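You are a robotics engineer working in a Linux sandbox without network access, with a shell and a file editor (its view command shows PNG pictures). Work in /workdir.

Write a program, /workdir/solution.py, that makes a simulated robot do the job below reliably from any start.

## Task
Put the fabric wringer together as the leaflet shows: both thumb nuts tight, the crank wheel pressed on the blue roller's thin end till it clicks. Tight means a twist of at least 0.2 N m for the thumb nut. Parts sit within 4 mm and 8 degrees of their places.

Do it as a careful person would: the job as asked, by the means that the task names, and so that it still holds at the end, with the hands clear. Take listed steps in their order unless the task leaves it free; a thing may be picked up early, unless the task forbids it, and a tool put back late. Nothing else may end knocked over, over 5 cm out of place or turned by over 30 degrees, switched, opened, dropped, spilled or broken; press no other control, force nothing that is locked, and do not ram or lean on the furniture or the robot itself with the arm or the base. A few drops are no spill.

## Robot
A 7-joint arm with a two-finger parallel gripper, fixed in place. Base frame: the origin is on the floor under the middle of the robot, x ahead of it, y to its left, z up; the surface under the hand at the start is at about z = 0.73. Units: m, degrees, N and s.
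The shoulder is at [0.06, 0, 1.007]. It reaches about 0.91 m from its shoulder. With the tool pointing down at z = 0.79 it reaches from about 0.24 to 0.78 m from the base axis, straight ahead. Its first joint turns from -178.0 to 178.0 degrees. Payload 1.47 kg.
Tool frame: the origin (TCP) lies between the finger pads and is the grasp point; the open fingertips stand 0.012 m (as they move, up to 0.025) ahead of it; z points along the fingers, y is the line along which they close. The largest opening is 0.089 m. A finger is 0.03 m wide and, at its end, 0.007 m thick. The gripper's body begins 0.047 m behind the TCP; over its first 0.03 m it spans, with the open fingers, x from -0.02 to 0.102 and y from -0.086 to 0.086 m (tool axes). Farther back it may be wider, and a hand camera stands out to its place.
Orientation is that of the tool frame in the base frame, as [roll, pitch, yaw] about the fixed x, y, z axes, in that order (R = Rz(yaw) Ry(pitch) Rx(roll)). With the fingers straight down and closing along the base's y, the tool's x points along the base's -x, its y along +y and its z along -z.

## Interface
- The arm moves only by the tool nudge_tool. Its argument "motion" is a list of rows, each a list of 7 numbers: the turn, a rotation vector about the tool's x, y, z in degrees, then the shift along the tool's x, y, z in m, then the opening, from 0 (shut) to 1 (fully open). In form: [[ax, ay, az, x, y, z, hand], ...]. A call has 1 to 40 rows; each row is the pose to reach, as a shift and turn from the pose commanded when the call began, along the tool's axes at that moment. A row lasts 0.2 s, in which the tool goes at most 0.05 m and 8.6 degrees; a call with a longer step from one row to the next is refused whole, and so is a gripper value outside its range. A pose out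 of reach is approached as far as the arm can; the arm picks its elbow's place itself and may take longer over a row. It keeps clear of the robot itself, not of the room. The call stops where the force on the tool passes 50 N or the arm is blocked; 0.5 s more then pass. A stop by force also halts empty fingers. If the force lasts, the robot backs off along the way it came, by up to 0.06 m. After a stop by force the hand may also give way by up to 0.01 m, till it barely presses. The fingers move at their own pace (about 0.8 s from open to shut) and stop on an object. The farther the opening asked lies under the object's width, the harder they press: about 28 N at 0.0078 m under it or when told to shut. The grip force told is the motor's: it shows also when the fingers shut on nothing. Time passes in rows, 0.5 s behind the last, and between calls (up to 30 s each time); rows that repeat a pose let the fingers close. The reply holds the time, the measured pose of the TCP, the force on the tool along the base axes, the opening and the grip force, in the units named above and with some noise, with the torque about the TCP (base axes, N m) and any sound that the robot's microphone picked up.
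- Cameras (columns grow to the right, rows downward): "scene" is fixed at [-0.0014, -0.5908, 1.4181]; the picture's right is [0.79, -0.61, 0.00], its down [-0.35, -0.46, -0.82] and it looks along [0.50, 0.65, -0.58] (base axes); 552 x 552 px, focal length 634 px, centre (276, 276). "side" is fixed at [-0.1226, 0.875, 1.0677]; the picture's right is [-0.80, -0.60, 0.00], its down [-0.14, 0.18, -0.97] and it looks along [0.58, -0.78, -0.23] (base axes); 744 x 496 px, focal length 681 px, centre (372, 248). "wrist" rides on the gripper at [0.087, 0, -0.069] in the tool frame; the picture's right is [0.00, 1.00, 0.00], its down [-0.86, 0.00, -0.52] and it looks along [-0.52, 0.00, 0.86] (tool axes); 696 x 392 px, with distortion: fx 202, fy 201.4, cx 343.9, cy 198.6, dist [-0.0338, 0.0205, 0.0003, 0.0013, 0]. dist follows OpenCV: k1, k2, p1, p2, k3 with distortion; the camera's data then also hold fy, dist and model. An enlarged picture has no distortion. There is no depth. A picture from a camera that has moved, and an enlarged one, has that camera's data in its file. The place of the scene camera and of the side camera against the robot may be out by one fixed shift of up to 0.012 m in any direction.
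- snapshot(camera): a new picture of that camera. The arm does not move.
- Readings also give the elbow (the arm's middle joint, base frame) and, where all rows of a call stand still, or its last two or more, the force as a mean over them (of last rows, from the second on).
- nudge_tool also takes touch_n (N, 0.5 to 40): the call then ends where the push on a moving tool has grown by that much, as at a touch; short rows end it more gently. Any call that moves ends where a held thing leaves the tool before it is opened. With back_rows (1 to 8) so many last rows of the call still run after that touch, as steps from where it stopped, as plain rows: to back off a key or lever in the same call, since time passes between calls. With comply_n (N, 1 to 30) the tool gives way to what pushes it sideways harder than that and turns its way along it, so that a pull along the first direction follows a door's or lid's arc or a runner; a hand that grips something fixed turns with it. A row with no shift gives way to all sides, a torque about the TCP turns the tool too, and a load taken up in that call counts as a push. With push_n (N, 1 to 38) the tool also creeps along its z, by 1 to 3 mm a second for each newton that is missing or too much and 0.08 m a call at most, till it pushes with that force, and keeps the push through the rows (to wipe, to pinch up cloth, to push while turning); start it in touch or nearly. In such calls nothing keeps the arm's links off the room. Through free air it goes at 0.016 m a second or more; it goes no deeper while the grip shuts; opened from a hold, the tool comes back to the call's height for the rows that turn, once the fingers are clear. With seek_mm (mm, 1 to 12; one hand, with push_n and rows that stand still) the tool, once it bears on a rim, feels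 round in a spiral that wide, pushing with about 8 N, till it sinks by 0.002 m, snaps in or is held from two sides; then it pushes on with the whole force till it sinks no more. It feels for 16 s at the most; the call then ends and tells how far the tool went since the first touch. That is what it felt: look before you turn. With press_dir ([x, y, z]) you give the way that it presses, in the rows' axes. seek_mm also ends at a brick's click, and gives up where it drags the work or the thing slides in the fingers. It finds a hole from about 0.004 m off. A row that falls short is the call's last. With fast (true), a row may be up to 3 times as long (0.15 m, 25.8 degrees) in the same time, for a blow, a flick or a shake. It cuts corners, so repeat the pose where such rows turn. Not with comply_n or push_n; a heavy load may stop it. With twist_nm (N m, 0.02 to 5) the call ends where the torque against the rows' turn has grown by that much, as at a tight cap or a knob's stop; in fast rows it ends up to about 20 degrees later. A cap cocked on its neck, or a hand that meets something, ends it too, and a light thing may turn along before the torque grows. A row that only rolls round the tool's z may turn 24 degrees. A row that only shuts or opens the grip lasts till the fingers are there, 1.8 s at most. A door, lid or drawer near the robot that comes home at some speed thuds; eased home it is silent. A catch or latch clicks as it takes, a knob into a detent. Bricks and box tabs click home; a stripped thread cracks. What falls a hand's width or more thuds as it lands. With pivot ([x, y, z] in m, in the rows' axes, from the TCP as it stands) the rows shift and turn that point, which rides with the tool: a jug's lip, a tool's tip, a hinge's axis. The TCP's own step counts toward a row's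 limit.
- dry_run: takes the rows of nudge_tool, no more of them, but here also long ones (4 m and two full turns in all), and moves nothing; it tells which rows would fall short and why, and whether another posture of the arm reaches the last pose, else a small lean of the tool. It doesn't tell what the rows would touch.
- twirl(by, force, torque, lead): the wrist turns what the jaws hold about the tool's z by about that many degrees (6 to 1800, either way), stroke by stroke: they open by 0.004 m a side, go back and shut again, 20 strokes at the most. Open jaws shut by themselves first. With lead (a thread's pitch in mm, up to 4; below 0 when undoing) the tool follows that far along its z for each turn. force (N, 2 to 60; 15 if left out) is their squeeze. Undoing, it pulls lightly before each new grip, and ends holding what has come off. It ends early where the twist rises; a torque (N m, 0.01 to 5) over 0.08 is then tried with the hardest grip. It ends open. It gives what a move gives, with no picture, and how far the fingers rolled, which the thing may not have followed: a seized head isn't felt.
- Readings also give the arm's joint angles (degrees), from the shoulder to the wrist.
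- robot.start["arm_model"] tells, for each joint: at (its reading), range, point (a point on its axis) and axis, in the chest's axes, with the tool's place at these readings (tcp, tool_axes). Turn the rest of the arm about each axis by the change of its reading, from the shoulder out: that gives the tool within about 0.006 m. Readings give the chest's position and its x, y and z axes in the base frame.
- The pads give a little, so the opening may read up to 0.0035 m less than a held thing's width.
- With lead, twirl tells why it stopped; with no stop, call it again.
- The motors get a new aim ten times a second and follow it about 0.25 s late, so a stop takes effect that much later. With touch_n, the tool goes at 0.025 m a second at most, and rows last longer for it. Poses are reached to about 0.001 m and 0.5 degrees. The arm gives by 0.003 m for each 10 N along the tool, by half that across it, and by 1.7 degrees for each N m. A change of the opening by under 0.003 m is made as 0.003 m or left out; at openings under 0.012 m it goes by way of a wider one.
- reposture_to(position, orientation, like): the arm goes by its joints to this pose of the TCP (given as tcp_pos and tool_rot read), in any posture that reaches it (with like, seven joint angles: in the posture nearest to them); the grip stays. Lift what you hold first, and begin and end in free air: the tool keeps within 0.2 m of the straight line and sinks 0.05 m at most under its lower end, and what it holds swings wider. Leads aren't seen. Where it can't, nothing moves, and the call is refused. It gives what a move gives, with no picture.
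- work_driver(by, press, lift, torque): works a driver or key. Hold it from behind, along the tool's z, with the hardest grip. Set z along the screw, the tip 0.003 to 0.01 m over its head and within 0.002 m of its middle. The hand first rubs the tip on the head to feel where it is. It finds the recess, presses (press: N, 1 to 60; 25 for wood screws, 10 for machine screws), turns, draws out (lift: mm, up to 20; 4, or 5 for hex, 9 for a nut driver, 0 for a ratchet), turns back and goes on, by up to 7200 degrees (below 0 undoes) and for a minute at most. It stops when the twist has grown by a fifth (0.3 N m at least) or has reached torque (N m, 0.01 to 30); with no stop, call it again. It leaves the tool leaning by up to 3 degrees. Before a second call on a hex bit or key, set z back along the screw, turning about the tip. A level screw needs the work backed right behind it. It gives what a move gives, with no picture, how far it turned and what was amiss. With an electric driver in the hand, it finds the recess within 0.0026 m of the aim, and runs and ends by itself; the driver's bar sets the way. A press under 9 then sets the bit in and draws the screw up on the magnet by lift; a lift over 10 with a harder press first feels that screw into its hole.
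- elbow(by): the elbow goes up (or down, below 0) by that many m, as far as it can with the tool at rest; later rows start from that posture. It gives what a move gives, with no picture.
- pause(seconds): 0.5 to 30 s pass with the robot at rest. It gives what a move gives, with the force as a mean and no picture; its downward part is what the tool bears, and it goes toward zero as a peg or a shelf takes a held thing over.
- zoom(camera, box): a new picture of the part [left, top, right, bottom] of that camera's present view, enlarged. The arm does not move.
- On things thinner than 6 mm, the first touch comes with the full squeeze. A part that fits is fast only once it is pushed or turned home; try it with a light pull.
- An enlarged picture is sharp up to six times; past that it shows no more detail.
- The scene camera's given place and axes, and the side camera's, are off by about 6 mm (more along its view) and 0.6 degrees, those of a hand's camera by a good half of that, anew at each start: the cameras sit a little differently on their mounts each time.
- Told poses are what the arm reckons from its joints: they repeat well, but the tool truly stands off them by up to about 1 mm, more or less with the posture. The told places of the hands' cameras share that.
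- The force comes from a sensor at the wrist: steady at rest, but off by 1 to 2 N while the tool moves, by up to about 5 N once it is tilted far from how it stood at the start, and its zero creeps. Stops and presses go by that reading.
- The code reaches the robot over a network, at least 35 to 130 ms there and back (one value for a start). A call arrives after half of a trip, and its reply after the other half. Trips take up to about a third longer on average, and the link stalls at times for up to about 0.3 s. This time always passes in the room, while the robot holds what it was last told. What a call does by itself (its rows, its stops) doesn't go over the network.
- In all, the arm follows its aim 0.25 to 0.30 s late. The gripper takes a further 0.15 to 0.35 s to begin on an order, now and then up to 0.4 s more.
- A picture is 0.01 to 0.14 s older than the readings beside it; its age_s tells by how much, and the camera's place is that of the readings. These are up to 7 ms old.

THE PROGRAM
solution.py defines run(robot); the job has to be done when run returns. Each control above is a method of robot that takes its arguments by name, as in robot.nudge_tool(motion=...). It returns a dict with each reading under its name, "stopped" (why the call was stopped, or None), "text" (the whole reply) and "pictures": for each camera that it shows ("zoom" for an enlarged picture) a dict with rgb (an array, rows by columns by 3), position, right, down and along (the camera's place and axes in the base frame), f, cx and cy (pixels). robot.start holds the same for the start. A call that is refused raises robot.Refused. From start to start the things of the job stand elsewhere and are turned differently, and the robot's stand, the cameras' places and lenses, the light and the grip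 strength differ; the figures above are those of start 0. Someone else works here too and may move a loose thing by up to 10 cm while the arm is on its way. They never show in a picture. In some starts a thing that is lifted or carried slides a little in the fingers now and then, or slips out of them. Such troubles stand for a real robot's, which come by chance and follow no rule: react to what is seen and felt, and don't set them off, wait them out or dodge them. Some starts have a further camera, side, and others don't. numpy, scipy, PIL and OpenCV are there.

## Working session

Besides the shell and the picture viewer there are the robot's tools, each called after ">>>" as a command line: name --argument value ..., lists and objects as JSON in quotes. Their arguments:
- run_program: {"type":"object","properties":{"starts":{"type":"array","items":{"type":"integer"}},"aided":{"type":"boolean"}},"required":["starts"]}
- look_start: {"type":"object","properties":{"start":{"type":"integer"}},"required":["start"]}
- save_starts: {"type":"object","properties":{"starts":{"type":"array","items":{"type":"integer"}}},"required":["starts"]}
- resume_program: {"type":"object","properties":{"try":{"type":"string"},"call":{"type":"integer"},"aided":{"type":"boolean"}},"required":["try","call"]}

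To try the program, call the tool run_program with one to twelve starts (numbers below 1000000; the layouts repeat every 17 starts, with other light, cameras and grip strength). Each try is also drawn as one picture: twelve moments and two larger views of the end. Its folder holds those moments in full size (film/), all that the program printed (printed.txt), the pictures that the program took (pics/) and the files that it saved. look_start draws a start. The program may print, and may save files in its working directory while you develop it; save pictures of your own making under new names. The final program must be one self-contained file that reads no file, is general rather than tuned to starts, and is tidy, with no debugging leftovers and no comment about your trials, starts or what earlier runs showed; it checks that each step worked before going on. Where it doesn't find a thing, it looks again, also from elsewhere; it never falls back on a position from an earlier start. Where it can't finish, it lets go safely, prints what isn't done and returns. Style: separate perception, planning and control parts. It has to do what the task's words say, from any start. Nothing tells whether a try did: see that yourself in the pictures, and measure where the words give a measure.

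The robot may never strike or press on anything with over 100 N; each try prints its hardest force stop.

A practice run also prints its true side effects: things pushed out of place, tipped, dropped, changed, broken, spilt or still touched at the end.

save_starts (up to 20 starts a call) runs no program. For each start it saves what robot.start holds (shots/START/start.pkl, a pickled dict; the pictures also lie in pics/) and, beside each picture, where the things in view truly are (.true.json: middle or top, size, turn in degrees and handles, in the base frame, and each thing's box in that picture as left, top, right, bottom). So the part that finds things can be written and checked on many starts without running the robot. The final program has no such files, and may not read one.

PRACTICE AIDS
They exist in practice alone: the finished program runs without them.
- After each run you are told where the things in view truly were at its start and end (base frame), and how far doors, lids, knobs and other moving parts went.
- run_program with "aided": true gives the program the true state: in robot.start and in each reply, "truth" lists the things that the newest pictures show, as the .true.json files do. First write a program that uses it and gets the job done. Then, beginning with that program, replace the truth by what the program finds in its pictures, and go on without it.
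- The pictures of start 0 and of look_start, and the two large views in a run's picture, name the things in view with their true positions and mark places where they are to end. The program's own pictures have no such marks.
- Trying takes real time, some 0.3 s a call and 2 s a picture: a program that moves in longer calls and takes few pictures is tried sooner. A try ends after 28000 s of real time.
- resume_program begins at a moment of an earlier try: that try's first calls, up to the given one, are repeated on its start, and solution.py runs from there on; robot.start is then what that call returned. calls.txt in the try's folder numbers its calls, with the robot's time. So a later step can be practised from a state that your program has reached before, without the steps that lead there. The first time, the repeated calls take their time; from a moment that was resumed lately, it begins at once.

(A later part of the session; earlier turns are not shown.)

View /workdir/runs/061_start146/film.png

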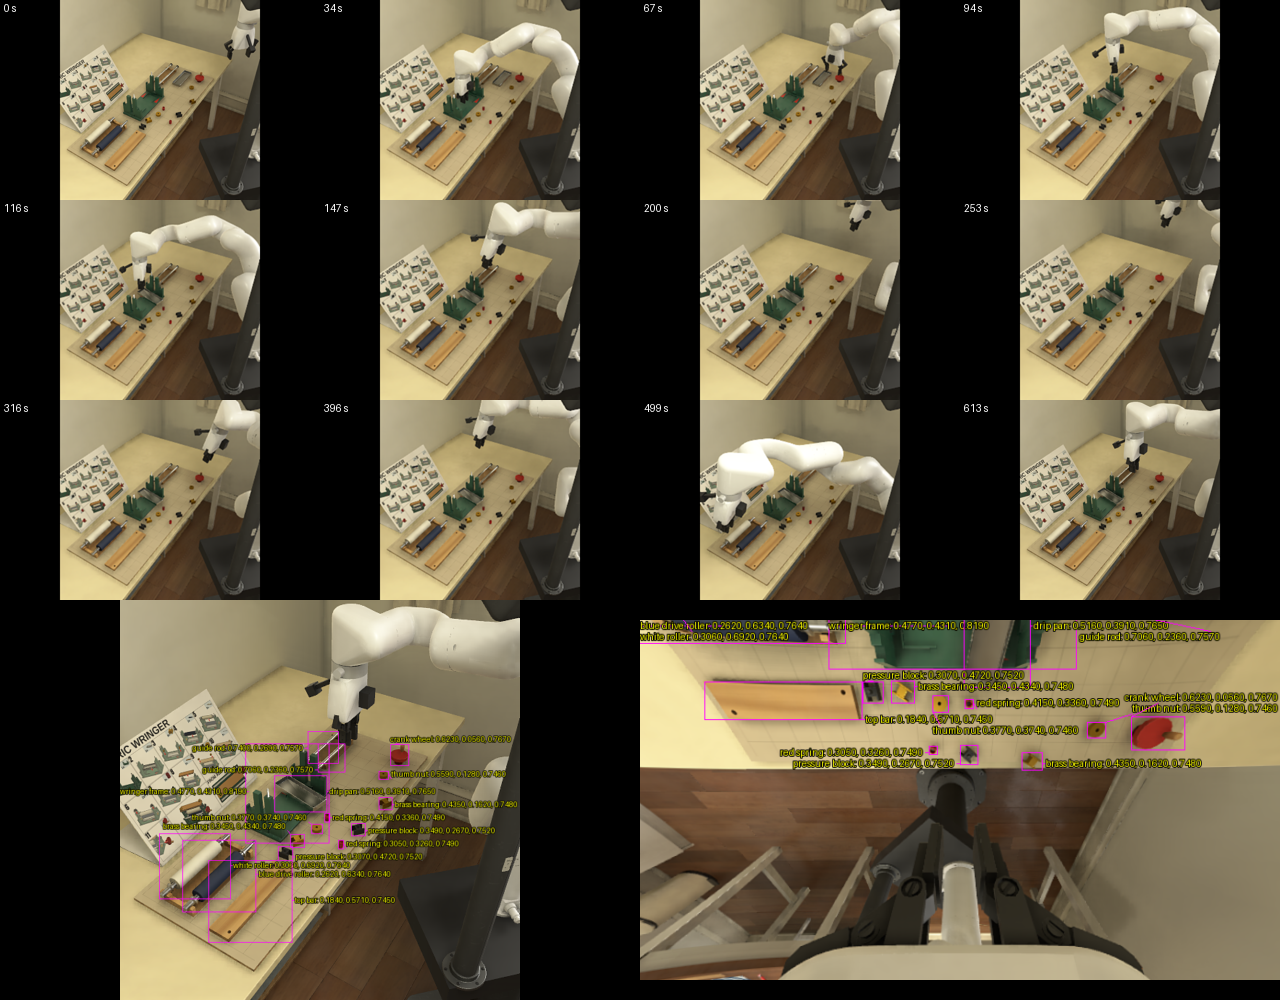

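```bash
cd /workdir; for s in 146 147 148 149; do echo == $s; grep -E "STEP|DROPPED|SETBACK|in wringer" runs/061_start$s/log.txt | cut -c1-220 | head -60; done
```

```text
== 146
28 56s STEP drip pan 1
46 94s DROPPED drip pan 44 70 [(array([56.2, -0.2, 25.5]), 78, 0)]
46 94s SETBACK the part left the fingers ['_f', '_skip', 'fit', 'put_in', 'line_up', '_a']
46 94s STEP drip pan 2
103 189s SETBACK it isn't in its place ['_f', '_skip', 'fit', 'check']
103 189s STEP drip pan 3
109 195s SETBACK it isn't where it was seen ['_f', '_skip', 'fit', 'put_in', 'fetch', 'inspect', 'confirm']
109 195s STEP drip pan 4
146 264s in wringer pan75[57.  -1.6 22.1]true[0.6 1.4 3.3] tilt0
152 271s SETBACK the hand can't get at it ['_f', '_skip', 'fit', 'put_in', 'fetch']
152 271s STEP drip pan 5
189 348s in wringer pan47[56.4  0.7 26.3]true[-0.6 -0.6 -0.9] tilt0
195 355s SETBACK the hand can't get at it ['_f', '_skip', 'fit', 'put_in', 'fetch']
195 355s STEP drip pan 6
232 434s in wringer pan44[56.6  0.8 26.4]true[-0.8 -0.6 -0.9] tilt0
238 440s SETBACK the hand can't get at it ['_f', '_skip', 'fit', 'put_in', 'fetch']
238 440s STEP drip pan 7
275 520s in wringer pan42[56.7 -1.4 24.5]true[0.7 1.  0.9] tilt0
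281 527s SETBACK the hand can't get at it ['_f', '_skip', 'fit', 'put_in', 'fetch']
281 527s STEP drip pan 8
318 605s in wringer pan43[-241.5  177.2    8. ]true[  83.1 -336.7   17.5] tilt0
324 610s SETBACK it isn't where it was seen ['_f', '_skip', 'fit', 'put_in', 'fetch', 'inspect', 'confirm']
== 147
28 56s STEP drip pan 1
46 94s DROPPED drip pan 49 74 [(array([ 64.6, -68.5,  19.5]), 93, 9)]
46 94s SETBACK the part left the fingers ['_f', '_skip', 'fit', 'put_in', 'line_up', '_a']
46 94s STEP drip pan 2
103 192s SETBACK it isn't in its place ['_f', '_skip', 'fit', 'check']
103 192s STEP drip pan 3
109 202s SETBACK the hand can't get at it ['_f', '_skip', 'fit', 'put_in', 'fetch']
109 202s STEP drip pan 4
146 278s in wringer pan47[ 62.6 -60.8  26.3]true[-7.6 -2.  -5.9] tilt9
183 343s STEP bearing 1
210 382s SETBACK it has slid in the fingers ['_f', '_skip', 'fit', 'put_in', 'line_up', '_a', 'aim_at', 'sight', 'watch_load']
210 382s STEP bearing 2
240 423s STEP bearing 1
298 509s STEP blue roller 1
315 540s DROPPED blue roller 30 50 [(array([-132.4,    1.1,  131.3]), 30, 37)]
315 540s SETBACK the part left the fingers ['_f', '_skip', 'fit', 'put_in', 'line_up', '_a']
315 540s STEP blue roller 2
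367 626s SETBACK it isn't in its place ['_f', '_skip', 'fit', 'check']
367 626s STEP blue roller 3
404 694s in wringer roller54[ 70.8 -16.5  52.7]true[-0.9 -2.  -5.9] tilt90
435 758s STEP white roller 1
452 788s DROPPED white roller 27 45 [(array([-192.1,  193.1,    9.1]), 99, 90)]
452 788s SETBACK the part left the fingers ['_f', '_skip', 'fit', 'put_in', 'line_up', '_a']
452 788s STEP white roller 2
476 816s SETBACK it isn't in its place ['_f', '_skip', 'fit', 'check']
476 816s STEP white roller 3
482 823s SETBACK the hand can't get at it ['_f', '_skip', 'fit', 'put_in', 'fetch']
482 823s STEP white roller 4
519 890s in wringer
519 890s SETBACK it is nowhere to be seen ['_f', '_skip', 'fit', 'put_in', 'fetch']
519 890s STEP white roller 5
556 956s in wringer roller45[-195.8  187.7   24.6]true[  5.1  -3.5 -15.8] tilt90
562 963s SETBACK the hand can't get at it ['_f', '_skip', 'fit', 'put_in', 'fetch']
562 963s STEP white roller 6
599 1028s in wringer roller42[-195.4  186.    24.7]true[  6.7  -3.1 -15.9] tilt90
605 1036s SETBACK the hand can't get at it ['_f', '_skip', 'fit', 'put_in', 'fetch']
605 1036s STEP white roller 7
642 1104s in wringer
642 1104s SETBACK it is nowhere to be seen ['_f', '_skip', 'fit', 'put_in', 'fetch']
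642 1104s STEP white roller 8
679 1170s in wringer roller40[-183.1  186.8   24.8]true[  5.9   9.2 -16. ] tilt90
685 1177s SETBACK the hand can't get at it ['_f', '_skip', 'fit', 'put_in', 'fetch']
== 148
28 52s STEP drip pan 1
45 83s DROPPED drip pan 19 46 [(array([ -6.8, -96.6,  31.6]), -36, 5)]
45 83s SETBACK the part left the fingers ['_f', '_skip', 'fit', 'put_in', 'line_up', '_a']
45 83s STEP drip pan 2
108 198s STEP bearing 1
139 246s STEP bearing 1
173 303s SETBACK it has slid in the fingers ['_f', '_skip', 'fit', 'put_in', 'line_up', '_a', 'aim_at', 'sight', 'watch_load']
173 303s STEP bearing 2
201 344s STEP blue roller 1
218 375s DROPPED blue roller 37 55 [(array([ 35.5, 104.1,  18.2]), 75, 90)]
218 375s SETBACK the part left the fingers ['_f', '_skip', 'fit', 'put_in', 'line_up', '_a']
218 375s STEP blue roller 2
250 423s STEP white roller 1
269 458s DROPPED white roller 40 51 [(array([ -2.7, 254.8,  17.8]), 97, 90)]
269 458s SETBACK the part left the fingers ['_f', '_skip', 'fit', 'put_in', 'line_up', '_a']
269 458s STEP white roller 2
294 493s SETBACK it isn't in its place ['_f', '_skip', 'fit', 'check']
294 493s STEP white roller 3
358 600s SETBACK it isn't where it was seen ['_f', '_skip', 'fit', 'put_in', 'fetch', 'take', 'approach', 'confirm']
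358 600s STEP white roller 4
431 714s SETBACK it doesn't come to lie so that it can be fitted ['_f', '_skip', 'fit', 'put_in', 'fetch']
431 714s STEP white roller 5
525 856s STEP pressure block 1
531 866s SETBACK it isn't where it was seen ['_f', '_skip', 'fit', 'put_in', 'fetch', 'take', 'approach', 'confirm']
531 866s STEP pressure block 2
590 948s STEP pressure block 1
650 1034s STEP spring 1
680 1077s STEP spring 1
710 1117s STEP top bar 1
728 1152s DROPPED top bar 49 62 [(array([-26.3, 103.5,   4.7]), 174, 0)]
728 1152s SETBACK the part left the fingers ['_f', '_skip', 'fit', 'put_in', 'line_up', '_a']
728 1152s STEP top bar 2
762 1205s STEP thumb nut 1
799 1410s STEP thumb nut 1
833 1607s STEP guide rod 1
850 1666s DROPPED guide rod 11 49 [(array([  32.6, -170. ,   16.5]), 2, 92), (array([  86.8, -215.9,   16.5]), 5, 90)]
850 1666s SETBACK the part left the fingers ['_f', '_skip', 'fit', 'put_in', 'line_up', '_a']
850 1666s STEP guide rod 2
878 1732s STEP guide rod 1
890 1778s SETBACK the hand can't get at it ['_f', '_skip', 'fit', 'put_in', 'fetch']
890 1778s STEP guide rod 2
927 1840s in wringer rod44[  34.1 -171.1   16.8]true[-1.   0.2 -0. ] tilt92
933 1874s SETBACK the hand can't get at it ['_f', '_skip', 'fit', 'put_in', 'fetch']
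933 1874s STEP guide rod 3
970 1937s in wringer rod42[  33.7 -177.5   17.2]true[-4.9  5.4 -0.5] tilt92
1018 2074s SETBACK it isn't where it was seen ['_f', '_skip', 'fit', 'put_in', 'fetch', 'take', 'approach', 'confirm']
1018 2074s STEP guide rod 4
1030 2121s SETBACK the hand can't get at it ['_f', '_skip', 'fit', 'put_in', 'fetch']
1030 2121s STEP guide rod 5
1067 2180s in wringer rod43[  22.5 -188.2   17.4]true[-8.5  7.8 -2.7] tilt93
1073 2216s SETBACK the hand can't get at it ['_f', '_skip', 'fit', 'put_in', 'fetch']
1073 2216s STEP guide rod 6
1110 2278s in wringer rod42[  22.4 -182.4   17.5]true[-4.7  3.4 -2.8] tilt93
1141 2379s SETBACK it isn't where it was seen ['_f', '_skip', 'fit', 'put_in', 'fetch', 'take', 'approach', 'confirm']
1141 2379s STEP guide rod 7
1178 2437s in wringer rod42[  22.6 -182.4   17.2]true[-4.8  3.3 -2.5] tilt93
1212 2543s SETBACK it isn't where it was seen ['_f', '_skip', 'fit', 'put_in', 'fetch', 'take', 'approach', 'confirm']
1212 2543s STEP guide rod 8
1249 2602s in wringer rod42[  20.5 -179.2   17.6]true[-1.1  1.3 -2.8] tilt93
1280 2704s SETBACK it isn't where it was seen ['_f', '_skip', 'fit', 'put_in', 'fetch', 'take', 'approach', 'confirm']
== 149
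37 72s STEP drip pan 1
55 108s DROPPED drip pan 49 74 [(array([ 48. , -11.3,  25.8]), 90, 0)]
55 108s SETBACK the part left the fingers ['_f', '_skip', 'fit', 'put_in', 'line_up', '_a']
55 108s STEP drip pan 2
66 126s SETBACK it isn't where it was seen ['_f', '_skip', 'fit', 'bed_pan', 'inspect', 'confirm']
66 126s STEP drip pan 3
103 195s in wringer pan76[ 50.6 -11.1  23.7]true[-1.9  1.7  2.1] tilt0
109 202s SETBACK the hand can't get at it ['_f', '_skip', 'fit', 'put_in', 'fetch']
109 202s STEP drip pan 4
146 281s in wringer pan48[50.3 -8.8 25.1]true[-3.4 -0.1  0.6] tilt0
152 288s SETBACK the hand can't get at it ['_f', '_skip', 'fit', 'put_in', 'fetch']
152 288s STEP drip pan 5
189 362s in wringer
189 362s SETBACK it is nowhere to be seen ['_f', '_skip', 'fit', 'put_in', 'fetch']
189 362s STEP drip pan 6
226 432s in wringer pan44[50.3 -8.7 24.4]true[-3.4 -0.2  1.4] tilt0
232 438s SETBACK the hand can't get at it ['_f', '_skip', 'fit', 'put_in', 'fetch']
232 438s STEP drip pan 7
269 516s in wringer pan41[  60.  -276.5    8.2]true[180.6 194.6  17.6] tilt0
275 524s SETBACK it isn't where it was seen ['_f', '_skip', 'fit', 'put_in', 'fetch', 'take', 'approach', 'confirm']
275 524s STEP drip pan 8
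312 597s in wringer
312 597s SETBACK it is nowhere to be seen ['_f', '_skip', 'fit', 'put_in', 'fetch']
```

```bash
cd /workdir && cat src/42_plan.py
```

```text
class Bench:
    """What is known to be on the table."""

    def __init__(self, height):
        self.height, self.frame, self.outward = height, None, X
        self.near, self.far = -np.inf, np.inf
        self.fitted, self.loose, self.fixtures, self.spots, self.berths = [], [], [], [], []
        self.overturned = None  # the kind of a flat part that is known to lie on its wrong face

    def place_frame(self, frame, height):
        self.height = height
        self.frame = self.on_mat(frame)
        sides = [e * frame[:3, axis] for e in ENDS for axis in (0, 1)]
        self.outward = max(sides, key=lambda side: side @ frame[:3, 3])

    @property
    def capped(self):
        return not self.wanted(BAR)

    def wanted(self, kind):
        """How many parts of a kind are still to be fitted."""
        return sum(s.kind is kind for s in LEAFLET) - sum(k is kind for k, _ in self.fitted)

    def lacks(self, kind):
        return sum(i.kind is kind and i.merit > 0.52 for i in self.loose) < self.wanted(kind)

    def take_in(self, found):
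        """Keeps the likeliest of the known and the newly seen parts, as many as are wanted."""
        items = [item for item in sifted(self.loose + found)
                 if self.near < item.middle @ self.outward < self.far]
        self.loose = [item for n, item in enumerate(items)
                      if sum(i.kind is item.kind for i in items[:n]) < self.wanted(item.kind)]

    def note_layout(self):
        """Learns from the parts as laid out which way the mat runs and where it surely is.

        The long parts lie along the mat, and the leaflet stands behind it.
        """
        anchors = [self.on_mat(i.anchor()) for i in self.loose if i.kind in LONG_KINDS]
        kinds = [i.kind for i in self.loose if i.kind in LONG_KINDS]
        self.fixtures = [(kind.cradle, at) for kind, at in zip(kinds, anchors) if kind.cradle]
        self.berths = [at for kind, at in zip(kinds, anchors) if not kind.cradle]
        if len(anchors) > 2:
            crossings = [at[:3, 1] * np.sign(at[:3, 1] @ self.outward) for at in anchors]
            mat = spin(Z, heading(np.median(crossings, axis=0)))
            low, high = np.percentile(apply(inverse(mat), np.array(anchors)[:, :3, 3]), (0, 100), 0)
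            foot = mat @ pose((high[0] + BEHIND, (low[1] + high[1]) / 2, self.height))
            self.outward, self.near, self.far = mat[:3, 0], low[0] - 0.2, high[0] + BEHIND
            self.fixtures.append((STAND, foot @ spin(Y, 30)))
            self.take_in([])
        places = np.array([self.frame[:3, 3], *(i.middle for i in self.loose)])
        places += 0.2 * (places.mean(axis=0) - places)
        self.spots = [self.on_mat(pose(a + s * (b - a))) for s in (0, 0.25, 0.5)
                      for a, b in itertools.permutations(places, 2)]

    def on_mat(self, where):
        return shifted(where, (self.height - where[2, 3]) * Z)

    def in_frame(self, item):
        middle = apply(inverse(self.frame), item.middle)
        return bool((np.abs(middle[:2]) < FRAME.solid.bounds[1, :2] + 0.01).all())

    def levels(self):
        """The heights at which a part may lie in the wringer: on the frame or on what is in it."""
        tops = [apply(at, kind.skin)[:, 2].max() for kind, at in self.fitted if kind in LONG_KINDS]
        return self.height + np.array([*LEDGES, max(tops, default=LEDGES[0])])

    def bears(self, item):
        """Whether an item seems to lie in the wringer or on it, rather than float above it."""
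        return self.in_frame(item) and self.gap(apply(item.pose, item.kind.skin), item) < 4 * MM

    def level_under(self, item):
        """The height of the surface on which an item most likely lies."""
        bottom = apply(item.pose, item.kind.skin)[:, 2].min()
        levels = [self.height, *(self.levels() if self.in_frame(item) else ())]
        return min(levels, key=lambda level: abs(level - bottom))

    def wringer(self):
        if self.frame is None:
            return []
        return [(FRAME.solid, self.frame), *((k.room, self.frame @ at) for k, at in self.fitted)]

    def bodies(self, without=None):
        return [*self.wringer(), *self.fixtures,
                *((i.kind.room, i.pose) for i in self.loose if i is not without)]

    def sunk(self, item):
        """How far an item reaches below the mat's top, if it lies beside the mat."""
        depth = self.height - apply(item.pose, item.kind.skin)[:, 2].min()
        return depth if depth > 4 * MM else 0.0

    def floor(self, points, item=None):
        """Height of the surface under each point.  Beside the mat it's known only at an item."""
        heights = np.full(len(points), self.height)
        if item is not None and self.sunk(item):
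            outline = apply(item.pose, item.kind.skin)
            foot = outline[outline[:, 2] < outline[:, 2].min() + 1.5 * MM]
            heights[points @ self.outward < (foot @ self.outward).max() - MM] -= self.sunk(item)
        return heights

    def gap(self, points, without=None, enough=0.03):
        """How far the points stay from all things on the table, up to a distance that is enough."""
        low, high = points.min(axis=0) - enough, points.max(axis=0) + enough
        for solid, where in self.bodies(without):
            corners = apply(where, solid.corners)
            if (corners.max(axis=0) > low).all() and (corners.min(axis=0) < high).all():
                local = apply(inverse(where), points)
                near = np.maximum(solid.bounds[0] - local, local - solid.bounds[1]).max(1) < enough
                if near.any():
                    enough = min(enough, solid.distance(local[near]).min())
                    if enough <= 0:
                        break
        return enough

    def room_to_turn(self, goal):
        """Whether the frame meets nothing on the table on its way to another pose."""
        others = [*self.fixtures, *((item.kind.room, item.pose) for item in self.loose)]
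        outline, stances = FRAME.skin[::5], between([self.frame, goal], 0.02, 10)[1:]
        return all(solid.distance(apply(inverse(where) @ stance, outline)).min() > 0.01
                   for stance in stances for solid, where in others)

    def free_spots(self, item, count, apart=0.05):
        """Roomy places on the mat, not far from an item."""
        def merit(spot):
            room = self.gap(spot[None, :3, 3] + 0.02 * Z, item, 0.07)
            from_frame = FRAME.solid.distance(apply(inverse(self.frame), [spot[:3, 3]]))[0]
            return (room + 0.3 * min(from_frame, 0.14) - 0.1 * abs(np.hypot(*spot[:2, 3]) - 0.47)
                    - 0.05 * np.linalg.norm(spot[:3, 3] - item.middle))

        chosen = []
        for spot in sorted(self.spots, key=merit, reverse=True):
            if len(chosen) < count and all(np.linalg.norm(spot - s) > apart for s in chosen):
                chosen.append(spot)
        return chosen

    def free_strips(self, item, run_up=0.0):
        """Poses on the mat with room for a flat part, and for a run-up along its length."""
        spots, ends = np.array(self.spots)[:, :3, 3], item.kind.solid.bounds[:, :1] * X
        strips = [spot @ spin(Z, heading(self.outward) + yaw)
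                  for spot in self.free_spots(item, 70, 0.02) for yaw in range(0, 360, 15)]
        strips = [strip for strip in strips if all(np.linalg.norm(spots - end, axis=1).min() < 0.05
                                                   for end in apply(strip, ends))]
        strips += [berth @ like for berth in self.berths for like in item.kind.likenesses]
        outline = np.vstack([item.kind.skin[::3] - back * X for back in (0, run_up)])
        return [strip for strip in strips if self.gap(apply(strip, outline), item, 0.02) > 0.012]


class Grip:
    """A way to hold a part, as the tool's pose in the part's frame.

    The fingers close along `closing` and point along `down`, leaning by `tilt` degrees about the
    closing line.  The point `centre` of the part lies `depth` behind their tips and `side` toward
    the hand camera.  Lengths in millimetres.
    """

    def __init__(self, width, centre, closing, down, depth, side=0, tilt=0, cost=0.0):
        along = turn(closing, tilt) @ down
        axes = np.array([np.cross(closing, along), closing, along]).T
        held_at = (side * MM, 0, fingertip(width) - depth * MM)
        self.pose = pose(np.array(centre) * MM - axes @ held_at, axes)
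        self.width, self.cost = width, cost


def fitting_grips(kind):
    """The grips with which a part can go in.  On a long part, an end lies under the camera."""
    def both_ways(centre, closing, down, choices):
        return [Grip(kind.across, centre, e * closing, down, *choice)
                for e in ENDS for choice in choices]

    if kind is PAN:
        return both_ways((0, 0, 16), Y, -Z, [(9.5, 18)])
    if kind is BAR:
        return both_ways((0, 0, 12), Y, -Z, [(10, -25)])
    if kind in (BLUE_ROLLER, WHITE_ROLLER):
        return both_ways((0, 0, 0), Y, X, [(9, 18), (5, 18, 0, 0.3)])
    if kind is ROD:
        return both_ways((0, 0, 0), Y, X, [(7, -27), (4, -27, 0, 0.3)])
    if kind is SPRING:
        return both_ways((0, 0, 20), X, -Z, [(5, side, 0, abs(side) / 10) for side in (0, -8, 8)])
    if kind is NUT:
        return both_ways((0, 0, 15), Y, -Z, [(12, 0)])[:1]
    if kind is WHEEL:
        return both_ways((0, 0, 25), Y, -Z, [(11.6, 0, tilt, abs(abs(tilt) - 45) / 50)
                                             for tilt in (-55, -45, -35, 35, 45)])[:5]
    depth = 6.5 if kind is BEARING else 4
    return both_ways((0, 0, 9), X, -Z, [(depth, side, 0, abs(side) / 20) for side in (0, -7, 7)]
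                     + [(3, 0, tilt, 1.0) for tilt in (-15, 15)])


def shifting_grips(item, rest, sunk=0.0):
    """The best grips on a small part that keep the fingers off the table now and in a new rest.

    sunk: how far the part now reaches below the surface that the fingers have to clear.
    """
    kind, (down, later) = item.kind, (p[:3, :3].T @ -Z for p in (item.pose, rest))
    if not kind.round:
        jaws = [(kind.across, X), (0.030, Y)]
    else:
        tipped = [unit(np.cross(Z, d)) for d in (down, later) if abs(d[2]) < 0.97]
        jaws = [(kind.across, c) for c in tipped[:1] or [turn(Z, a) @ X for a in range(0, 180, 30)]]
    skin = kind.solid.skin(MM) / MM
    offsets = np.array(list(itertools.product(range(-20, 21), np.arange(-8, 12.1, 0.5))))
    grips = []
    for (width, axis), e, tilt in itertools.product(jaws, ENDS, TILTS):
        closing = e * axis
        if max(abs(closing @ down), abs(closing @ later)) > 0.2:
            continue
        contact = skin[skin @ closing > (skin @ closing).max() - 0.1]
        contact = contact[::1 + len(contact) // 80]
        centre = contact.mean(axis=0) - closing * (contact @ closing).mean()
        level = unit(down - closing * (closing @ down))
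        along = turn(closing, tilt) @ level
        plane = np.array([np.cross(along, closing), along])
        tips = centre + offsets @ plane
        free = np.all([tips @ d + 15 * abs(plane[0] @ d) < (skin @ d).max() - gap
                       for d, gap in ((down, 1.5 + sunk / MM), (later, 1.5))], axis=0)
        within = ((contact - centre) @ plane.T)[None] - offsets[:, None]
        bite = np.minimum(15 - np.abs(within[..., 0]), -within[..., 1]).clip(0, 3).mean(axis=1) / 3
        costs = 0.3 / (bite + 0.01) + np.abs(offsets[:, 0]) / 30
        costs[~free | (bite <= 0.08)] = np.inf
        for index in {np.where(zone, costs, np.inf).argmin()
                      for zone in (True, offsets[:, 0] > 7, offsets[:, 0] < -7)}:
            if np.isfinite(costs[index]):
                side, depth = offsets[index]
                grips.append(Grip(width, centre, closing, level, depth, side, tilt,
                                  costs[index] + (tilt / 60) ** 2 / 2))
    return grips


def end_grip(kind):
    """The grip for turning a flat part over: with the pads' corners, leaning out past its end."""
    end = (kind.solid.bounds[1, 0] - STUB) / MM
    return Grip(kind.across, (end, 0, 9.5), Y, -Z, depth=5, side=-9, tilt=LEAN_OUT)


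def somersault(kind, goal):
    """Tool poses that lay a flat part, held by one end, down on its other face.

    The hand leans the other way, till the part hangs past the vertical.  Then it sets the free
    end on the mat and comes down in an arc, while the part swivels between the pads.  It draws
    that end along a little, so as never to push against it.
    """
    half, tip = kind.solid.bounds[1, 0], fingertip(kind.across)
    radius, swivel = 2 * half - STUB - 3 * MM, pose((-9 * MM, 0, tip - 5 * MM))
    poses = []
    for angle in np.linspace(15, 90, 10):
        sine, cosine = math.sin(math.radians(angle)), math.cos(math.radians(angle))
        behind = radius * (1 - sine) + 0.03 * (1 - angle / 90)
        place = (half - STUB - behind, 0, radius * cosine + 8 * MM * sine)
        lean = LEAN_BACK * ramp(angle, 60, 23)
        poses.append(goal @ pose(place, downward(0) @ turn(Y, -lean)) @ inverse(swivel))
    return poses


def placings(kind, rest, spots):
    """Poses of a small part that stands in a given way on the spots, turned every way."""
    rest = shifted(rest, -apply(rest, kind.solid.middle) * (1, 1, 0)
                   - Z * apply(rest, kind.skin)[:, 2].min())
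    return [spot @ spin(Z, yaw) @ rest for spot in spots for yaw in range(0, 360, 30)]


class Plan:
    """How a part gets from where it lies to a goal: pick and put are poses of the tool."""

    def __init__(self, cost, grip, pick, opening, goal, drop):
        self.cost, self.grip, self.pick, self.opening = cost, grip, pick, opening
        self.goal, self.drop, self.shifting = goal, drop, False


def cost_of(plan):
    return plan.cost if plan else 100


class Planner:
    """Chooses grips, postures and paths that keep the hand clear of everything."""

    MARGIN = 0.018

    def __init__(self, kinematics, bench, eye):
        self.kinematics, self.bench, self.eye = kinematics, bench, eye
        self.spurned = []

    def efforts(self, tools, lift=0.06):
        """The strain of each tool pose, infinite unless the arm can also rise from it."""
        tools = np.array(tools).reshape(-1, 4, 4)
        efforts = np.full(len(tools), np.inf)
        sane = tools[:, 2, 2] < -0.25
        if sane.any():
            both = np.concatenate([tools[sane], [shifted(t, lift * Z) for t in tools[sane]]])
            efforts[sane] = self.kinematics.postures(both)[1].reshape(2, -1).max(axis=0)
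        return efforts

    def aversion(self, tool):
        """A cost for trying again at a pose of the tool at which something went wrong."""
        gaps = [gap_between(tool, other) for other in self.spurned]
        return sum(2.5 for distance, angle in gaps if distance < 0.02 and angle < 8)

    def off_floor(self, tool, width, item=None):
        points = apply(tool, hand_skin(width))
        height = points[:, 2] - self.bench.floor(points, item)
< truncated lines 303-337 >
                    best = min(best, (cost, tool, width + spare), key=lambda option: option[0])
        return best

    def best_put(self, item, grip, goals, drops):
        """Cost, goal and height of release of the easiest way to bring a gripped item there."""
        opening = grip.width + RELEASE
        options = []
        for goal in goals:
            for drop in drops:
                tool = shifted(goal @ grip.pose, drop * Z)
                if tool[2, 2] < -0.25 and self.off_floor(tool, grip.width):
                    crowding = self.crowding(tool, opening, item)
                    if np.isfinite(crowding):
                        cost = 0.5 * crowding + (drop - drops[0]) / 0.01 + self.aversion(tool)
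                        options.append((cost, goal, drop, tool))
                        break
        if not options:
            return np.inf, None, None
        tools = [o[3] for o in options]
        costs = np.minimum(self.efforts(tools), self.efforts(tools, 0.018) + 0.7)
        costs += [o[0] for o in options]
        return costs.min(), *options[costs.argmin()][1:3]

    def plan(self, item, grips, goals, drops=(0.0,), likenesses=(UPRIGHT,), patience=12):
        """The cheapest way to bring an item to one of the goals, or None."""
        best = None
        for grip in sorted(grips, key=lambda g: g.cost):
            if patience == 0:
                break
            if not self.off_floor(shifted(goals[0] @ grip.pose, drops[-1] * Z), grip.width):
                continue
            taking, pick, opening = self.best_pick(item, [grip], likenesses, item)
            if np.isfinite(taking):
                putting, goal, drop = self.best_put(item, grip, goals, drops)
                if np.isfinite(putting):
                    patience -= 1
                    if best is None or grip.cost + taking + putting < best.cost:
                        best = Plan(grip.cost + taking + putting, grip, pick, opening, goal, drop)
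        return best

    def suits(self, item, plan):
        """Whether a plan's pick is still clear of the things around the item."""
        return np.isfinite(self.crowding(plan.pick, plan.opening, item, 1.6 * MM))

    def plan_fitting(self, item, step):
        """The way from where an item lies straight into the wringer, if there is one."""
        kind = item.kind
        if kind is self.bench.overturned:
            return None
        likenesses = [like for like in kind.likenesses
                      if kind.patch is not None or (item.pose @ like)[2, 2] > 0.95]
        return self.plan(item, fitting_grips(kind), [self.bench.frame @ s for s in step.seats],
                         step.drops, likenesses)

    def plan_somersault(self, item):
        """The best pose at which to lay an overturned part down right side up, or None."""
        strips = self.bench.free_strips(item, 0.05)
        arcs = [somersault(item.kind, strip) for strip in strips]
        costs = np.array([self.efforts(arc, 0.02).max() + self.aversion(arc[0]) for arc in arcs])
        for index in np.argsort(costs)[:np.isfinite(costs).sum()]:
            if all(np.isfinite(self.crowding(tool, item.kind.across + RELEASE, item, 8 * MM))
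                   for tool in arcs[index]):
                return strips[index]
        return None

    def plan_overturning(self, item):
        """The way to take an overturned part by one end, if there is room to turn it over."""
        kind, grip = item.kind, end_grip(item.kind)
        cost, pick, opening = self.best_pick(item, [grip], kind.likenesses, item)
        if not np.isfinite(cost) or self.plan_somersault(item) is None:
            return None
        return Plan(cost, grip, pick, opening, pick @ inverse(grip.pose), 0)

    def plan_bringing_out(self, item):
        """The way for an overturned part to a place where it can be taken by one end."""
        kind, grip, likenesses = item.kind, end_grip(item.kind), item.kind.likenesses
        goals = [strip for strip in self.bench.free_strips(item)
                 if np.isfinite(self.best_pick(Item(kind, strip), [grip], likenesses, item)[0])]
        return self.plan(item, fitting_grips(kind), goals, likenesses=likenesses) if goals else None

    def plan_shifting(self, item):
        """The way to a roomy spot: upright if possible, else lying so that it can be stood up."""
        kind, spots = item.kind, self.bench.free_spots(item, 4)
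        uprights = (UPRIGHT, END_FOR_END) if kind in (SPRING, BEARING) else (UPRIGHT,)
        depths = {0.0, self.bench.sunk(item)}
        if self.bench.in_frame(item):
            depths |= {1.5 * MM, 7 * MM, 13 * MM}  # ribs or the pan's rim may be in the way

        def grips_for(rest):
            return [grip for sunk in depths for grip in shifting_grips(item, rest, sunk)]

        for rest in uprights:
            plan = self.plan(item, grips_for(rest), placings(kind, rest, spots[:2]))
            if plan:
                return plan
        down = item.pose[:3, :3].T @ -Z
        side = unit(down * (1, 1, 0)) if abs(down[2]) < 0.9 else Y
        if not kind.round:
            side = Y * (np.sign(side[1]) or 1)
        lying = pose(rotation=aligning(side, -Z))
        grips = [grip for rest in uprights for grip in shifting_grips(Item(kind, lying), rest)
                 if (rest @ grip.pose)[2, 2] < -0.45]
        goals = placings(kind, lying, spots)
        costs = np.array([self.best_pick(Item(kind, goal), grips, [UPRIGHT], item)[0]
                          for goal in goals])
        goals = [goals[i] for i in np.argsort(costs)[:6] if np.isfinite(costs[i])]
        return self.plan(item, grips_for(lying), goals) if goals else None

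    def plan_dragging(self, item):
        """Where the shut fingers press on a hemmed-in part, and the way to draw it out, or None."""
        outline = apply(item.pose, item.kind.skin)
        if abs(outline[:, 2].min() - self.bench.level_under(item)) > 4 * MM:
            return None
        central = outline[np.hypot(*(outline - item.middle)[:, :2].T) < 0.016]
        top = item.middle * (1, 1, 0) + (central[:, 2].max() + fingertip(0)) * Z
        here, options = self.bench.gap(outline, item), []
        spots = np.array(self.bench.spots)[:, :3, 3]
        for yaw in range(0, 360, 15):
            way = 0.04 * turn(Z, yaw) @ X
            gaps = [self.bench.gap(outline + share * way, item) for share in (0.2, 0.4, 0.7, 1)]
            if min(gaps) > min(here, 4 * MM) - MM:
                astray = np.hypot(*(item.middle + way - spots)[:, :2].T).min()
                options.append((astray / 3 - gaps[-1] - min(gaps), way))
        for _, way in sorted(options, key=lambda option: option[0]):
            tools = [pose(top, downward(heading(way) + yaw)) for yaw in (0, 180, 90, -90)]
            costs = self.efforts(tools) + (0, 0, 1, 1) + [
                self.aversion(t) + sum(self.crowding(shifted(t, share * way), 0, item)
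                                       for share in (0, 0.5, 1)) for t in tools]
            if np.isfinite(costs.min()):
                return tools[costs.argmin()], way
        return None

    def can_put(self, step):
        """Whether some grip takes a step's part up to its place and into it."""
        goals = [self.bench.frame @ seat for seat in step.seats]
        run_up = 0.04 * self.bench.frame[:3, :3] @ step.way
        for grip in fitting_grips(step.kind):
            efforts = self.efforts([shifted(goal @ grip.pose, run_up) for goal in goals], 0.018)
            within = list(itertools.compress(goals, np.isfinite(efforts)))
            if np.isfinite(self.best_put(None, grip, within, step.drops)[0]):
                return True
        return False

    def plan_turning(self, item, step):
        """A pose of the wringer at which the hand reaches a step's place, if it doesn't as it is.

        The wringer is also drawn in, so that it has room to be turned back.
        """
        if self.can_put(step):
            return None
        options = []
        for angle, way in itertools.product(range(30, 121, 15), ENDS):
            other = Planner(self.kinematics, copy.copy(self.bench), self.eye)
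            stance = self.bench.frame @ pose(-WHEEL_ROOM * X, turn(Z, way * angle))
            other.bench.frame = stance
            if self.bench.room_to_turn(stance) and other.can_put(step):
                options.append((cost_of(other.plan_fitting(item, step)) + angle / 90, stance))
        return min(options, key=lambda option: option[0])[1] if options else None

    def wringer_handle(self, goal):
        """The tool's pose in the frame that holds the top bar best on the way to a goal."""
        def cost(handle):
            joints, strains = self.kinematics.postures([self.bench.frame @ handle, goal @ handle])
            return strains.sum() + np.ptp(joints, axis=0).max() / 100

        grips = [Grip(BAR.across, (0, 0, 12), e * Y, -Z, 11) for e in ENDS]
        return min((BAR_SEAT @ grip.pose for grip in grips), key=cost)

    def cleared(self, tool, cloud):
        """The pose, raised till a cloud of points that rides with the tool is clear of all."""
        while True:
            points = apply(tool, cloud)
            room = min(self.bench.gap(points, None, self.MARGIN),
                       points[:, 2].min() - self.bench.height)
            if room > self.MARGIN - 0.1 * MM:
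                return tool
            tool = shifted(tool, max(self.MARGIN - room, 5 * MM) * Z)

    def within_reach(self, tool, cloud):
        """The nearest pose in free air that the arm reaches: more upright, or nearer its middle."""
        outward = (tool[:3, 3] - self.kinematics.shoulder) * (1, 1, 0)
        inward = unit(outward) * np.sign(0.4 - np.linalg.norm(outward))
        lean, axis = angle_between(tool[:3, 2], -Z), np.cross(tool[:3, 2], -Z)
        righted = [pose(tool[:3, 3], turn(axis, by) @ tool[:3, :3])
                   for by in np.arange(2, min(lean, 15) + 0.1, 2)]
        drawn_in = [shifted(tool, by * inward) for by in np.arange(1, 20) * 0.015]
        for option in [tool, *righted, *drawn_in]:
            free = self.cleared(option, cloud)
            if np.isfinite(self.efforts([free], 0.015)[0]):
                return free
        return None

    def path(self, start, joints, end, end_joints, cloud):
        """Waypoints that rise over whatever lies between two poses, and turn as the joints do."""
        turned = np.abs(end_joints - joints)[4:].max()
        count = math.ceil(max(1, gap_between(start, end)[0] / 0.025, turned / 12))
        shares = np.linspace(0, 1, count + 1)
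        guides = self.kinematics.forward(joints + np.outer(shares, end_joints - joints))[0]
        ends = np.array([start[:3, 3], end[:3, 3]]) - guides[[0, -1], :3, 3] * (1, 1, 0)
        poses = [pose(guide[:3, 3] * (1, 1, 0) + ends[0] + s * (ends[1] - ends[0]), guide[:3, :3])
                 for s, guide in zip(shares, guides)]
        poses = between([start, *poses[1:-1], end], 0.05, 10)
        heights = np.array([self.cleared(p, cloud)[2, 3] for p in poses])
        heights = np.minimum(np.maximum.accumulate(heights),
                             np.maximum.accumulate(heights[::-1])[::-1])
        heights = ndimage.maximum_filter1d(heights, 3, mode="nearest")
        return [shifted(p, (h - p[2, 3]) * Z) for p, h in zip(poses, heights)] + [end]


def crosswise(frame):
    """The heading across the frame that leads away from the robot."""
    return heading(frame[:3, 1] * np.copysign(1, frame[:3, 1] @ frame[:3, 3]))


def hovering(pick):
    """The tool pose from which the hand has its last look at a part."""
    return shifted(pick @ pose(-0.05 * Z), 0.025 * Z)


def viewpoint(camera, point, yaw, distance, aside=15, lean=0):
    """The tool pose from which a point lies that far from the hand camera.

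    aside: the angle from the fingers' direction to the point.  lean: how far the fingers point
    away from straight down, toward the camera's side.
    """
    rotation = downward(yaw) @ turn(Y, lean)
    return pose(point - rotation @ (camera.told[:3, 3] + distance * turn(Y, -aside) @ Z), rotation)


class Step:
    """One line of the leaflet: a part and its place in the frame (millimetres).

    entry: how far from its place it first meets the frame.  turns: the ways round in which it
    may go there.  drops: how far above its place it may be let go, the best first.  way: the
    direction from which it comes.  Nudges are the pushes (N) that help it in, each with how far
    around it feels for the way.  Slack is how far short of its place it may seem to stop.
    """

    def __init__(self, kind, place, entry, turns=(UPRIGHT,), drops=(0,), way=Z):
        self.kind, self.entry, self.drops, self.way = kind, entry * MM, np.array(drops) * MM, way
        self.seats = [pose(np.array(place) * MM) @ t for t in turns]
        self.nudges = [(7, 4 * MM)] if kind in (NUT, WHEEL) else [(6, 0), (9, 0), (12, 0)]
        self.slack = {PAN: 12, ROD: 4.5, BAR: 7, BLUE_ROLLER: 7, WHITE_ROLLER: 7}.get(kind, 2) * MM
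        self.play = (1, 1, 0.5, 2, 2, 2) if kind in SMALL_KINDS else (1.2, 0.7, 0.4, 0.3, 0.3, 0.5)

    def mishaps(self):
        """Where the part may have been caught on the way to its seat."""
        seat, middle = self.seats[0], pose(self.kind.solid.middle)
        tilts = (0, 30, -30, 60, -60, 90) if self.kind is SPRING else (0,)
        caught = [shifted(seat @ middle @ spin(X, tilt) @ inverse(middle), rise * self.way)
                  for tilt in tilts for rise in np.arange(0, self.entry + 8 * MM, 4 * MM)
                  if tilt or rise > min(self.slack, 7 * MM)]
        if self.kind is ROD:
            caught += [pose(seat[:3, 3] + (e * 7 * MM, 0, 4 * MM), turn(Y, 2 * e) @ seat[:3, :3])
                       for e in ENDS]
        return caught


RELEASE = 6 * MM
STUB, LEAN_OUT, LEAN_BACK = 20 * MM, 50, 62  # how a flat part is held and swung to turn it over
WHEEL_ROOM = 33 * MM  # how much longer the wringer is with its wheel
TILTS = (0, -15, 15, -32, 32, -45, 45, -58, 58)
ANY_WAY = [spin(Z, yaw) for yaw in range(0, 360, 30)]
LEAFLET = [
    Step(PAN, (0, 0, 13.3), 5.3),
    *(Step(BEARING, (e * 105, 0, 27.3), 106.7, drops=range(50, 80, 2)) for e in ENDS),
    Step(BLUE_ROLLER, (0, 0, 52.3), 88.7, [LYING]),
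    Step(WHITE_ROLLER, (1, 0, 88.3), 52.7, [LYING]),  # pressing the wheel on nudges it back
    *(Step(BLOCK, (e * 105, 0, 95.3), 38.7, drops=(0, 2, 4, 8)) for e in ENDS),
    *(Step(SPRING, (e * 105, 0, 113.3), 20.7, drops=(4.5,)) for e in ENDS),
    Step(BAR, BAR_SEAT[:3, 3] / MM, 26),
    *(Step(NUT, (e * 105, e * 17.5, 146), 14, ANY_WAY) for e in ENDS),
    *(Step(ROD, (0, e * 45.5, 70.5), 11,
           [pose(e * np.clip(20 - lean, 0, 8) / 2 * MM * Y) @ spin(X, -e * lean) @ LYING
            for lean in (40, 35, 30, 25, 20, 15, 13.5, 12, 9, 3)], range(0, 80, 2)) for e in ENDS),
    Step(WHEEL, (120.5, 0, 52.3), 17, [LYING @ way for way in ANY_WAY], way=X),
]
```

```bash
cd /workdir && for d in runs/*/; do n=$(basename $d); case $n in 061*|059*|060*) continue;; esac; if [ -f $d/printed.txt ]; then c=$(grep -E "left the fingers" $d/printed.txt | sed 's/: the part left the fingers//' | tr '\n' ','); [ -n "$c" ] && echo "$n $c"; fi; done; ls runs | wc -l
```

```text
022_start0 top bar,
022_start15 spring,
027_start7 pressure block,
029_start16 pressure block,
030_start16 bearing,
030_start7 drip pan,
031_start7 top bar,top bar,top bar,top bar,
031_start9 bearing,
033_start20 bearing,
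033_start27 thumb nut,crank wheel,
033_start30 drip pan,bearing,pressure block,crank wheel,
035_start42 spring,
035_start47 top bar,
035_start49 bearing,top bar,
037_start51 bearing,bearing,bearing,
037_start56 bearing,bearing,pressure block,
037_start57 bearing,bearing,pressure block,spring,thumb nut,
037_start60 drip pan,bearing,bearing,pressure block,spring,thumb nut,
037_start62 drip pan,bearing,
038_start51 bearing,bearing,pressure block,pressure block,spring,spring,thumb nut,
038_start56 bearing,bearing,pressure block,
038_start57 bearing,bearing,pressure block,spring,thumb nut,
038_start62 bearing,bearing,bearing,pressure block,spring,spring,spring,thumb nut,
039_start70 crank wheel,
039_start75 thumb nut,
039_start76 bearing,
039_start84 drip pan,spring,
040_start84 thumb nut,crank wheel,
042_start100 pressure block,pressure block,
042_start85 top bar,
042_start89 bearing,
042_start95 bearing,bearing,
042_start98 bearing,
046_start102 bearing,
046_start104 pressure block,
046_start109 top bar,
046_start114 top bar,
046_start116 bearing,bearing,
056_start120 top bar,top bar,
056_start132 thumb nut,thumb nut,
160
```

```bash
cd /workdir && sed -n 298,340p src/42_plan.py; cat src/52_move.py
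```

```text
        return sum(2.5 for distance, angle in gaps if distance < 0.02 and angle < 8)

    def off_floor(self, tool, width, item=None):
        points = apply(tool, hand_skin(width))
        height = points[:, 2] - self.bench.floor(points, item)
        return height.min() > 1.2 * MM and height[hand_skin(width)[:, 2] < -0.04].min() > 5 * MM

    def crowding(self, tool, opening, without, least=2.3 * MM):
        """A cost for how near the hand comes to other things, at a pose and just above it."""
        skin = hand_skin(opening)
        fingers, body = (apply(tool, skin[(skin[:, 2] > -0.04) == low]) for low in (True, False))
        gap = min(self.bench.gap(points + rise * Z, without, 0.012 + extra) - extra
                  for points, extra in ((fingers, 0), (body, 3 * MM))
                  for rise in (0, 0.02, 0.05, 0.1))
        return np.inf if gap < least else (1 - gap / 0.012) ** 2

    def hidden(self, item, tool):
        """Whether the wringer stands between the hand camera and an item."""
        eye = apply(tool, self.eye)
        rays = item.surroundings(0) - eye
        short = 1 - 0.01 / np.linalg.norm(rays, axis=1)
        return any((solid.cast(apply(inverse(where), eye), rays @ where[:3, :3])[0] < short).any()
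                   for solid, where in self.bench.wringer())

    def best_pick(self, item, grips, likenesses, without):
        """Cost, tool pose and opening of the easiest way to take an item with one of the grips."""
        picks = [(item.pose @ like @ g.pose, g.width) for like in likenesses for g in grips]
        picks = [(tool, width) for tool, width in picks
                 if tool[2, 2] < -0.45 and self.off_floor(tool, width, item)]
        efforts = self.efforts([tool for tool, _ in picks]) + [self.aversion(p[0]) for p in picks]
        if item.kind.patch is not None:
            efforts += [8 * (1 + tool[2, 2]) for tool, _ in picks]
        best = (np.inf, None, None)
        for index in np.argsort(efforts):
            tool, width = picks[index]
            for spare, narrowness in ((0.016, 0), (0.007, 0.4)):
                cost = efforts[index] + narrowness
                if cost < best[0]:
                    cost += self.crowding(tool, width + spare, without)
                    cost += 1.5 * (item.kind in SMALL_KINDS and self.hidden(item, hovering(tool)))
                    best = min(best, (cost, tool, width + spare), key=lambda option: option[0])
        return best



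class Hand:
    """Takes the hand, and the part in it, through free air and up to things."""

    EASING = 4 * MM  # the arm's give, lifted by this much, takes about 13 N off a heavy thing

    def __init__(self, arm, planner):
        self.arm, self.planner = arm, planner
        self.load = None

    def body(self):
        return hand_solid(round(self.arm.width, 4)), self.arm.tool

    def bodies(self):
        """The hand and its load, as things that hide others."""
        loads = [(self.load.kind.room, self.arm.tool @ self.load.pose)] if self.load else []
        return [self.body(), *loads]

    def cloud(self):
        """Points on the hand and its load, in the tool frame."""
        points = hand_skin(round(max(self.arm.width, self.arm.opening), 3))
        if self.load:
            points = np.vstack([points, apply(self.load.pose, self.load.kind.skin)])
        return points

    def move(self, *waypoints, stride=0.04):
        self.arm.move(*waypoints, stride=min(stride, 0.03) if self.load else stride, hold=1)
        if self.load and self.arm.width < self.load.kind.across / 2:
            raise Dropped

    def free_pose(self, tool):
        """The nearest pose that is clear of all things and within reach."""
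        free = self.planner.within_reach(tool, self.cloud())
        if free is None:
            raise Setback("a place is out of reach")
        return free

    def _path(self, end):
        joints, strain = self.planner.kinematics.postures([end])
        if not np.isfinite(strain[0]):
            raise Setback("a place is out of reach")
        return self.planner.path(self.arm.aim, self.arm.joints, end, joints[0], self.cloud())

    def aloft(self, tool):
        """The same turn of the tool, high up where the arm can swing freely."""
        shoulder = self.planner.kinematics.shoulder
        outward = unit((tool[:3, 3] - shoulder) * (1, 1, 0))
        above = (shoulder + 0.15 * tool[:3, 2]) * (1, 1, 0) + (self.planner.bench.height + 0.32) * Z
        options = [pose(above + radius * outward, tool[:3, :3])
                   for radius in (0.42, 0.5, 0.34, 0.58)]
        return options[np.isfinite(self.planner.kinematics.postures(options)[1]).argmax()]

    def climb(self):
        """Goes high up, over whatever lies on the way.

        Where the tool can't keep its turn on the way up, the whole arm lifts from the shoulder.
        """
        here, joints, shoulder = self.arm.aim, self.arm.joints, self.planner.kinematics.shoulder
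        top = self.aloft(here)
        if self.arm.follow(self.planner.path(here, joints, top, joints, self.cloud())):
            arm = shifted(self.arm.aim, -shoulder)
            lift = math.degrees((top - self.arm.aim)[2, 3] / np.linalg.norm(arm[:3, 3]))
            self.arm.follow([shifted(spin(np.cross(arm[:3, 3], Z), angle) @ arm, shoulder)
                             for angle in np.arange(0, max(lift, 1), 3)])

    def swing(self, end):
        """Goes by the arm's joints, from high up, to a pose that is high up too."""
        here = self.arm.aim[:3, 3]
        plain = self.aloft(pose(here, downward(heading(here - self.planner.kinematics.shoulder))))
        joints, strain = self.planner.kinematics.postures([end, plain])
        if not np.isfinite(strain[0]):
            raise Setback("a place is out of reach")
        if not self.arm.reposture(end, joints[0]):
            if not self.arm.reposture(plain, joints[1]):
                self.arm.follow([plain])
            if not self.arm.reposture(end, joints[0]):
                raise Setback("the arm finds no way to change its posture")

    def travel(self, end):
        """Goes to a pose over everything between; changes the arm's posture if it has to."""
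        path = self._path(end)
        if not self.arm.reaches(path):
            self.climb()
            self.swing(self.aloft(end))
            path = self._path(end)
        self.move(*path)

    def rise(self):
        """Goes up till it is clear of all things."""
        above = self.planner.cleared(self.arm.aim, self.cloud())
        if above[2, 3] > self.arm.aim[2, 3]:
            free = self.planner.within_reach(self.arm.aim, self.cloud())
            straight = free is None or np.hypot(*(free - above)[:2, 3]) > MM
            self.arm.follow([above if straight else free], stride=0.02)

    def let_go(self, away=None):
        """Opens the fingers a little and draws them back, by a given shift or along themselves."""
        self.load = None
        self.arm.set_opening(self.arm.width + RELEASE + 0.5 * MM)
        away = -0.02 * self.arm.aim[:3, 2] if away is None else away
        self.arm.follow([shifted(self.arm.aim, away)], stride=0.007)
        self.rise()

    def descend(self, tool):
        """Comes straight down on a pose from free air.  Returns whether it has met something."""
        self.travel(self.free_pose(shifted(tool, 0.03 * Z)))
        self.move(shifted(tool, (self.arm.aim[2, 3] - tool[2, 3]) * Z))
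        return self.arm.feel(tool, 4)

    def drag(self, item, tool, way):
        """Draws a part along the table, with the shut fingers pressing on its top."""
        self.arm.opening = 0.0
        if (not self.descend(shifted(tool, 8 * MM * Z))
                and self.arm.feel(shifted(tool, -0.018 * Z), 3, 0.003)):
            self.arm.follow([shifted(self.arm.aim, -MM * Z)])
            self.arm.feel(shifted(self.arm.aim, way), 10, 0.004)
            item.pose = shifted(item.pose, 0.75 * way)
        item.seen_closely = False
        self.rise()

    def slide(self, start, end, width):
        """Grips a heavy thing, takes some of its weight and slides it to another tool pose."""
        self.arm.opening = width + 0.016
        if self.descend(start):
            raise Setback("the fingers met something on the way down")
        self.arm.set_opening(0)
        if abs(self.arm.width - width) < 4 * MM:
            square, end = self.arm.width, shifted(end, self.EASING * Z)
            way = np.sign(rotation_vector(start[:3, :3].T @ end[:3, :3])[2])
            self.arm.follow([shifted(start, self.EASING * Z)])
            if not self.arm.follow([end], stride=0.004, swing=3):
                self.arm.follow([end @ spin(Z, way * skew(square, self.arm.width))], swing=3)
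            self.arm.follow([shifted(self.arm.aim, -self.EASING * Z)])
        self.let_go()

    def grip(self, item, plan):
        """Lowers the fingers round a part and closes them."""
        self.descend(plan.pick)
        if self.arm.tool[2, 3] > plan.pick[2, 3] + 2.5 * MM:
            raise Setback("the fingers met something on the way down")
        self.arm.set_opening(0)
        if not -4 * MM < self.arm.width - plan.grip.width < 2 * MM:
            self.arm.set_opening(plan.opening)
            raise Setback("the fingers didn't close on the part")
        missed = apply(inverse(self.arm.tool), plan.pick[:3, 3]) * (1, 0, 1)
        self.load = Item(item.kind, shifted(inverse(plan.grip.pose), missed))
        self.planner.bench.loose.remove(item)
```

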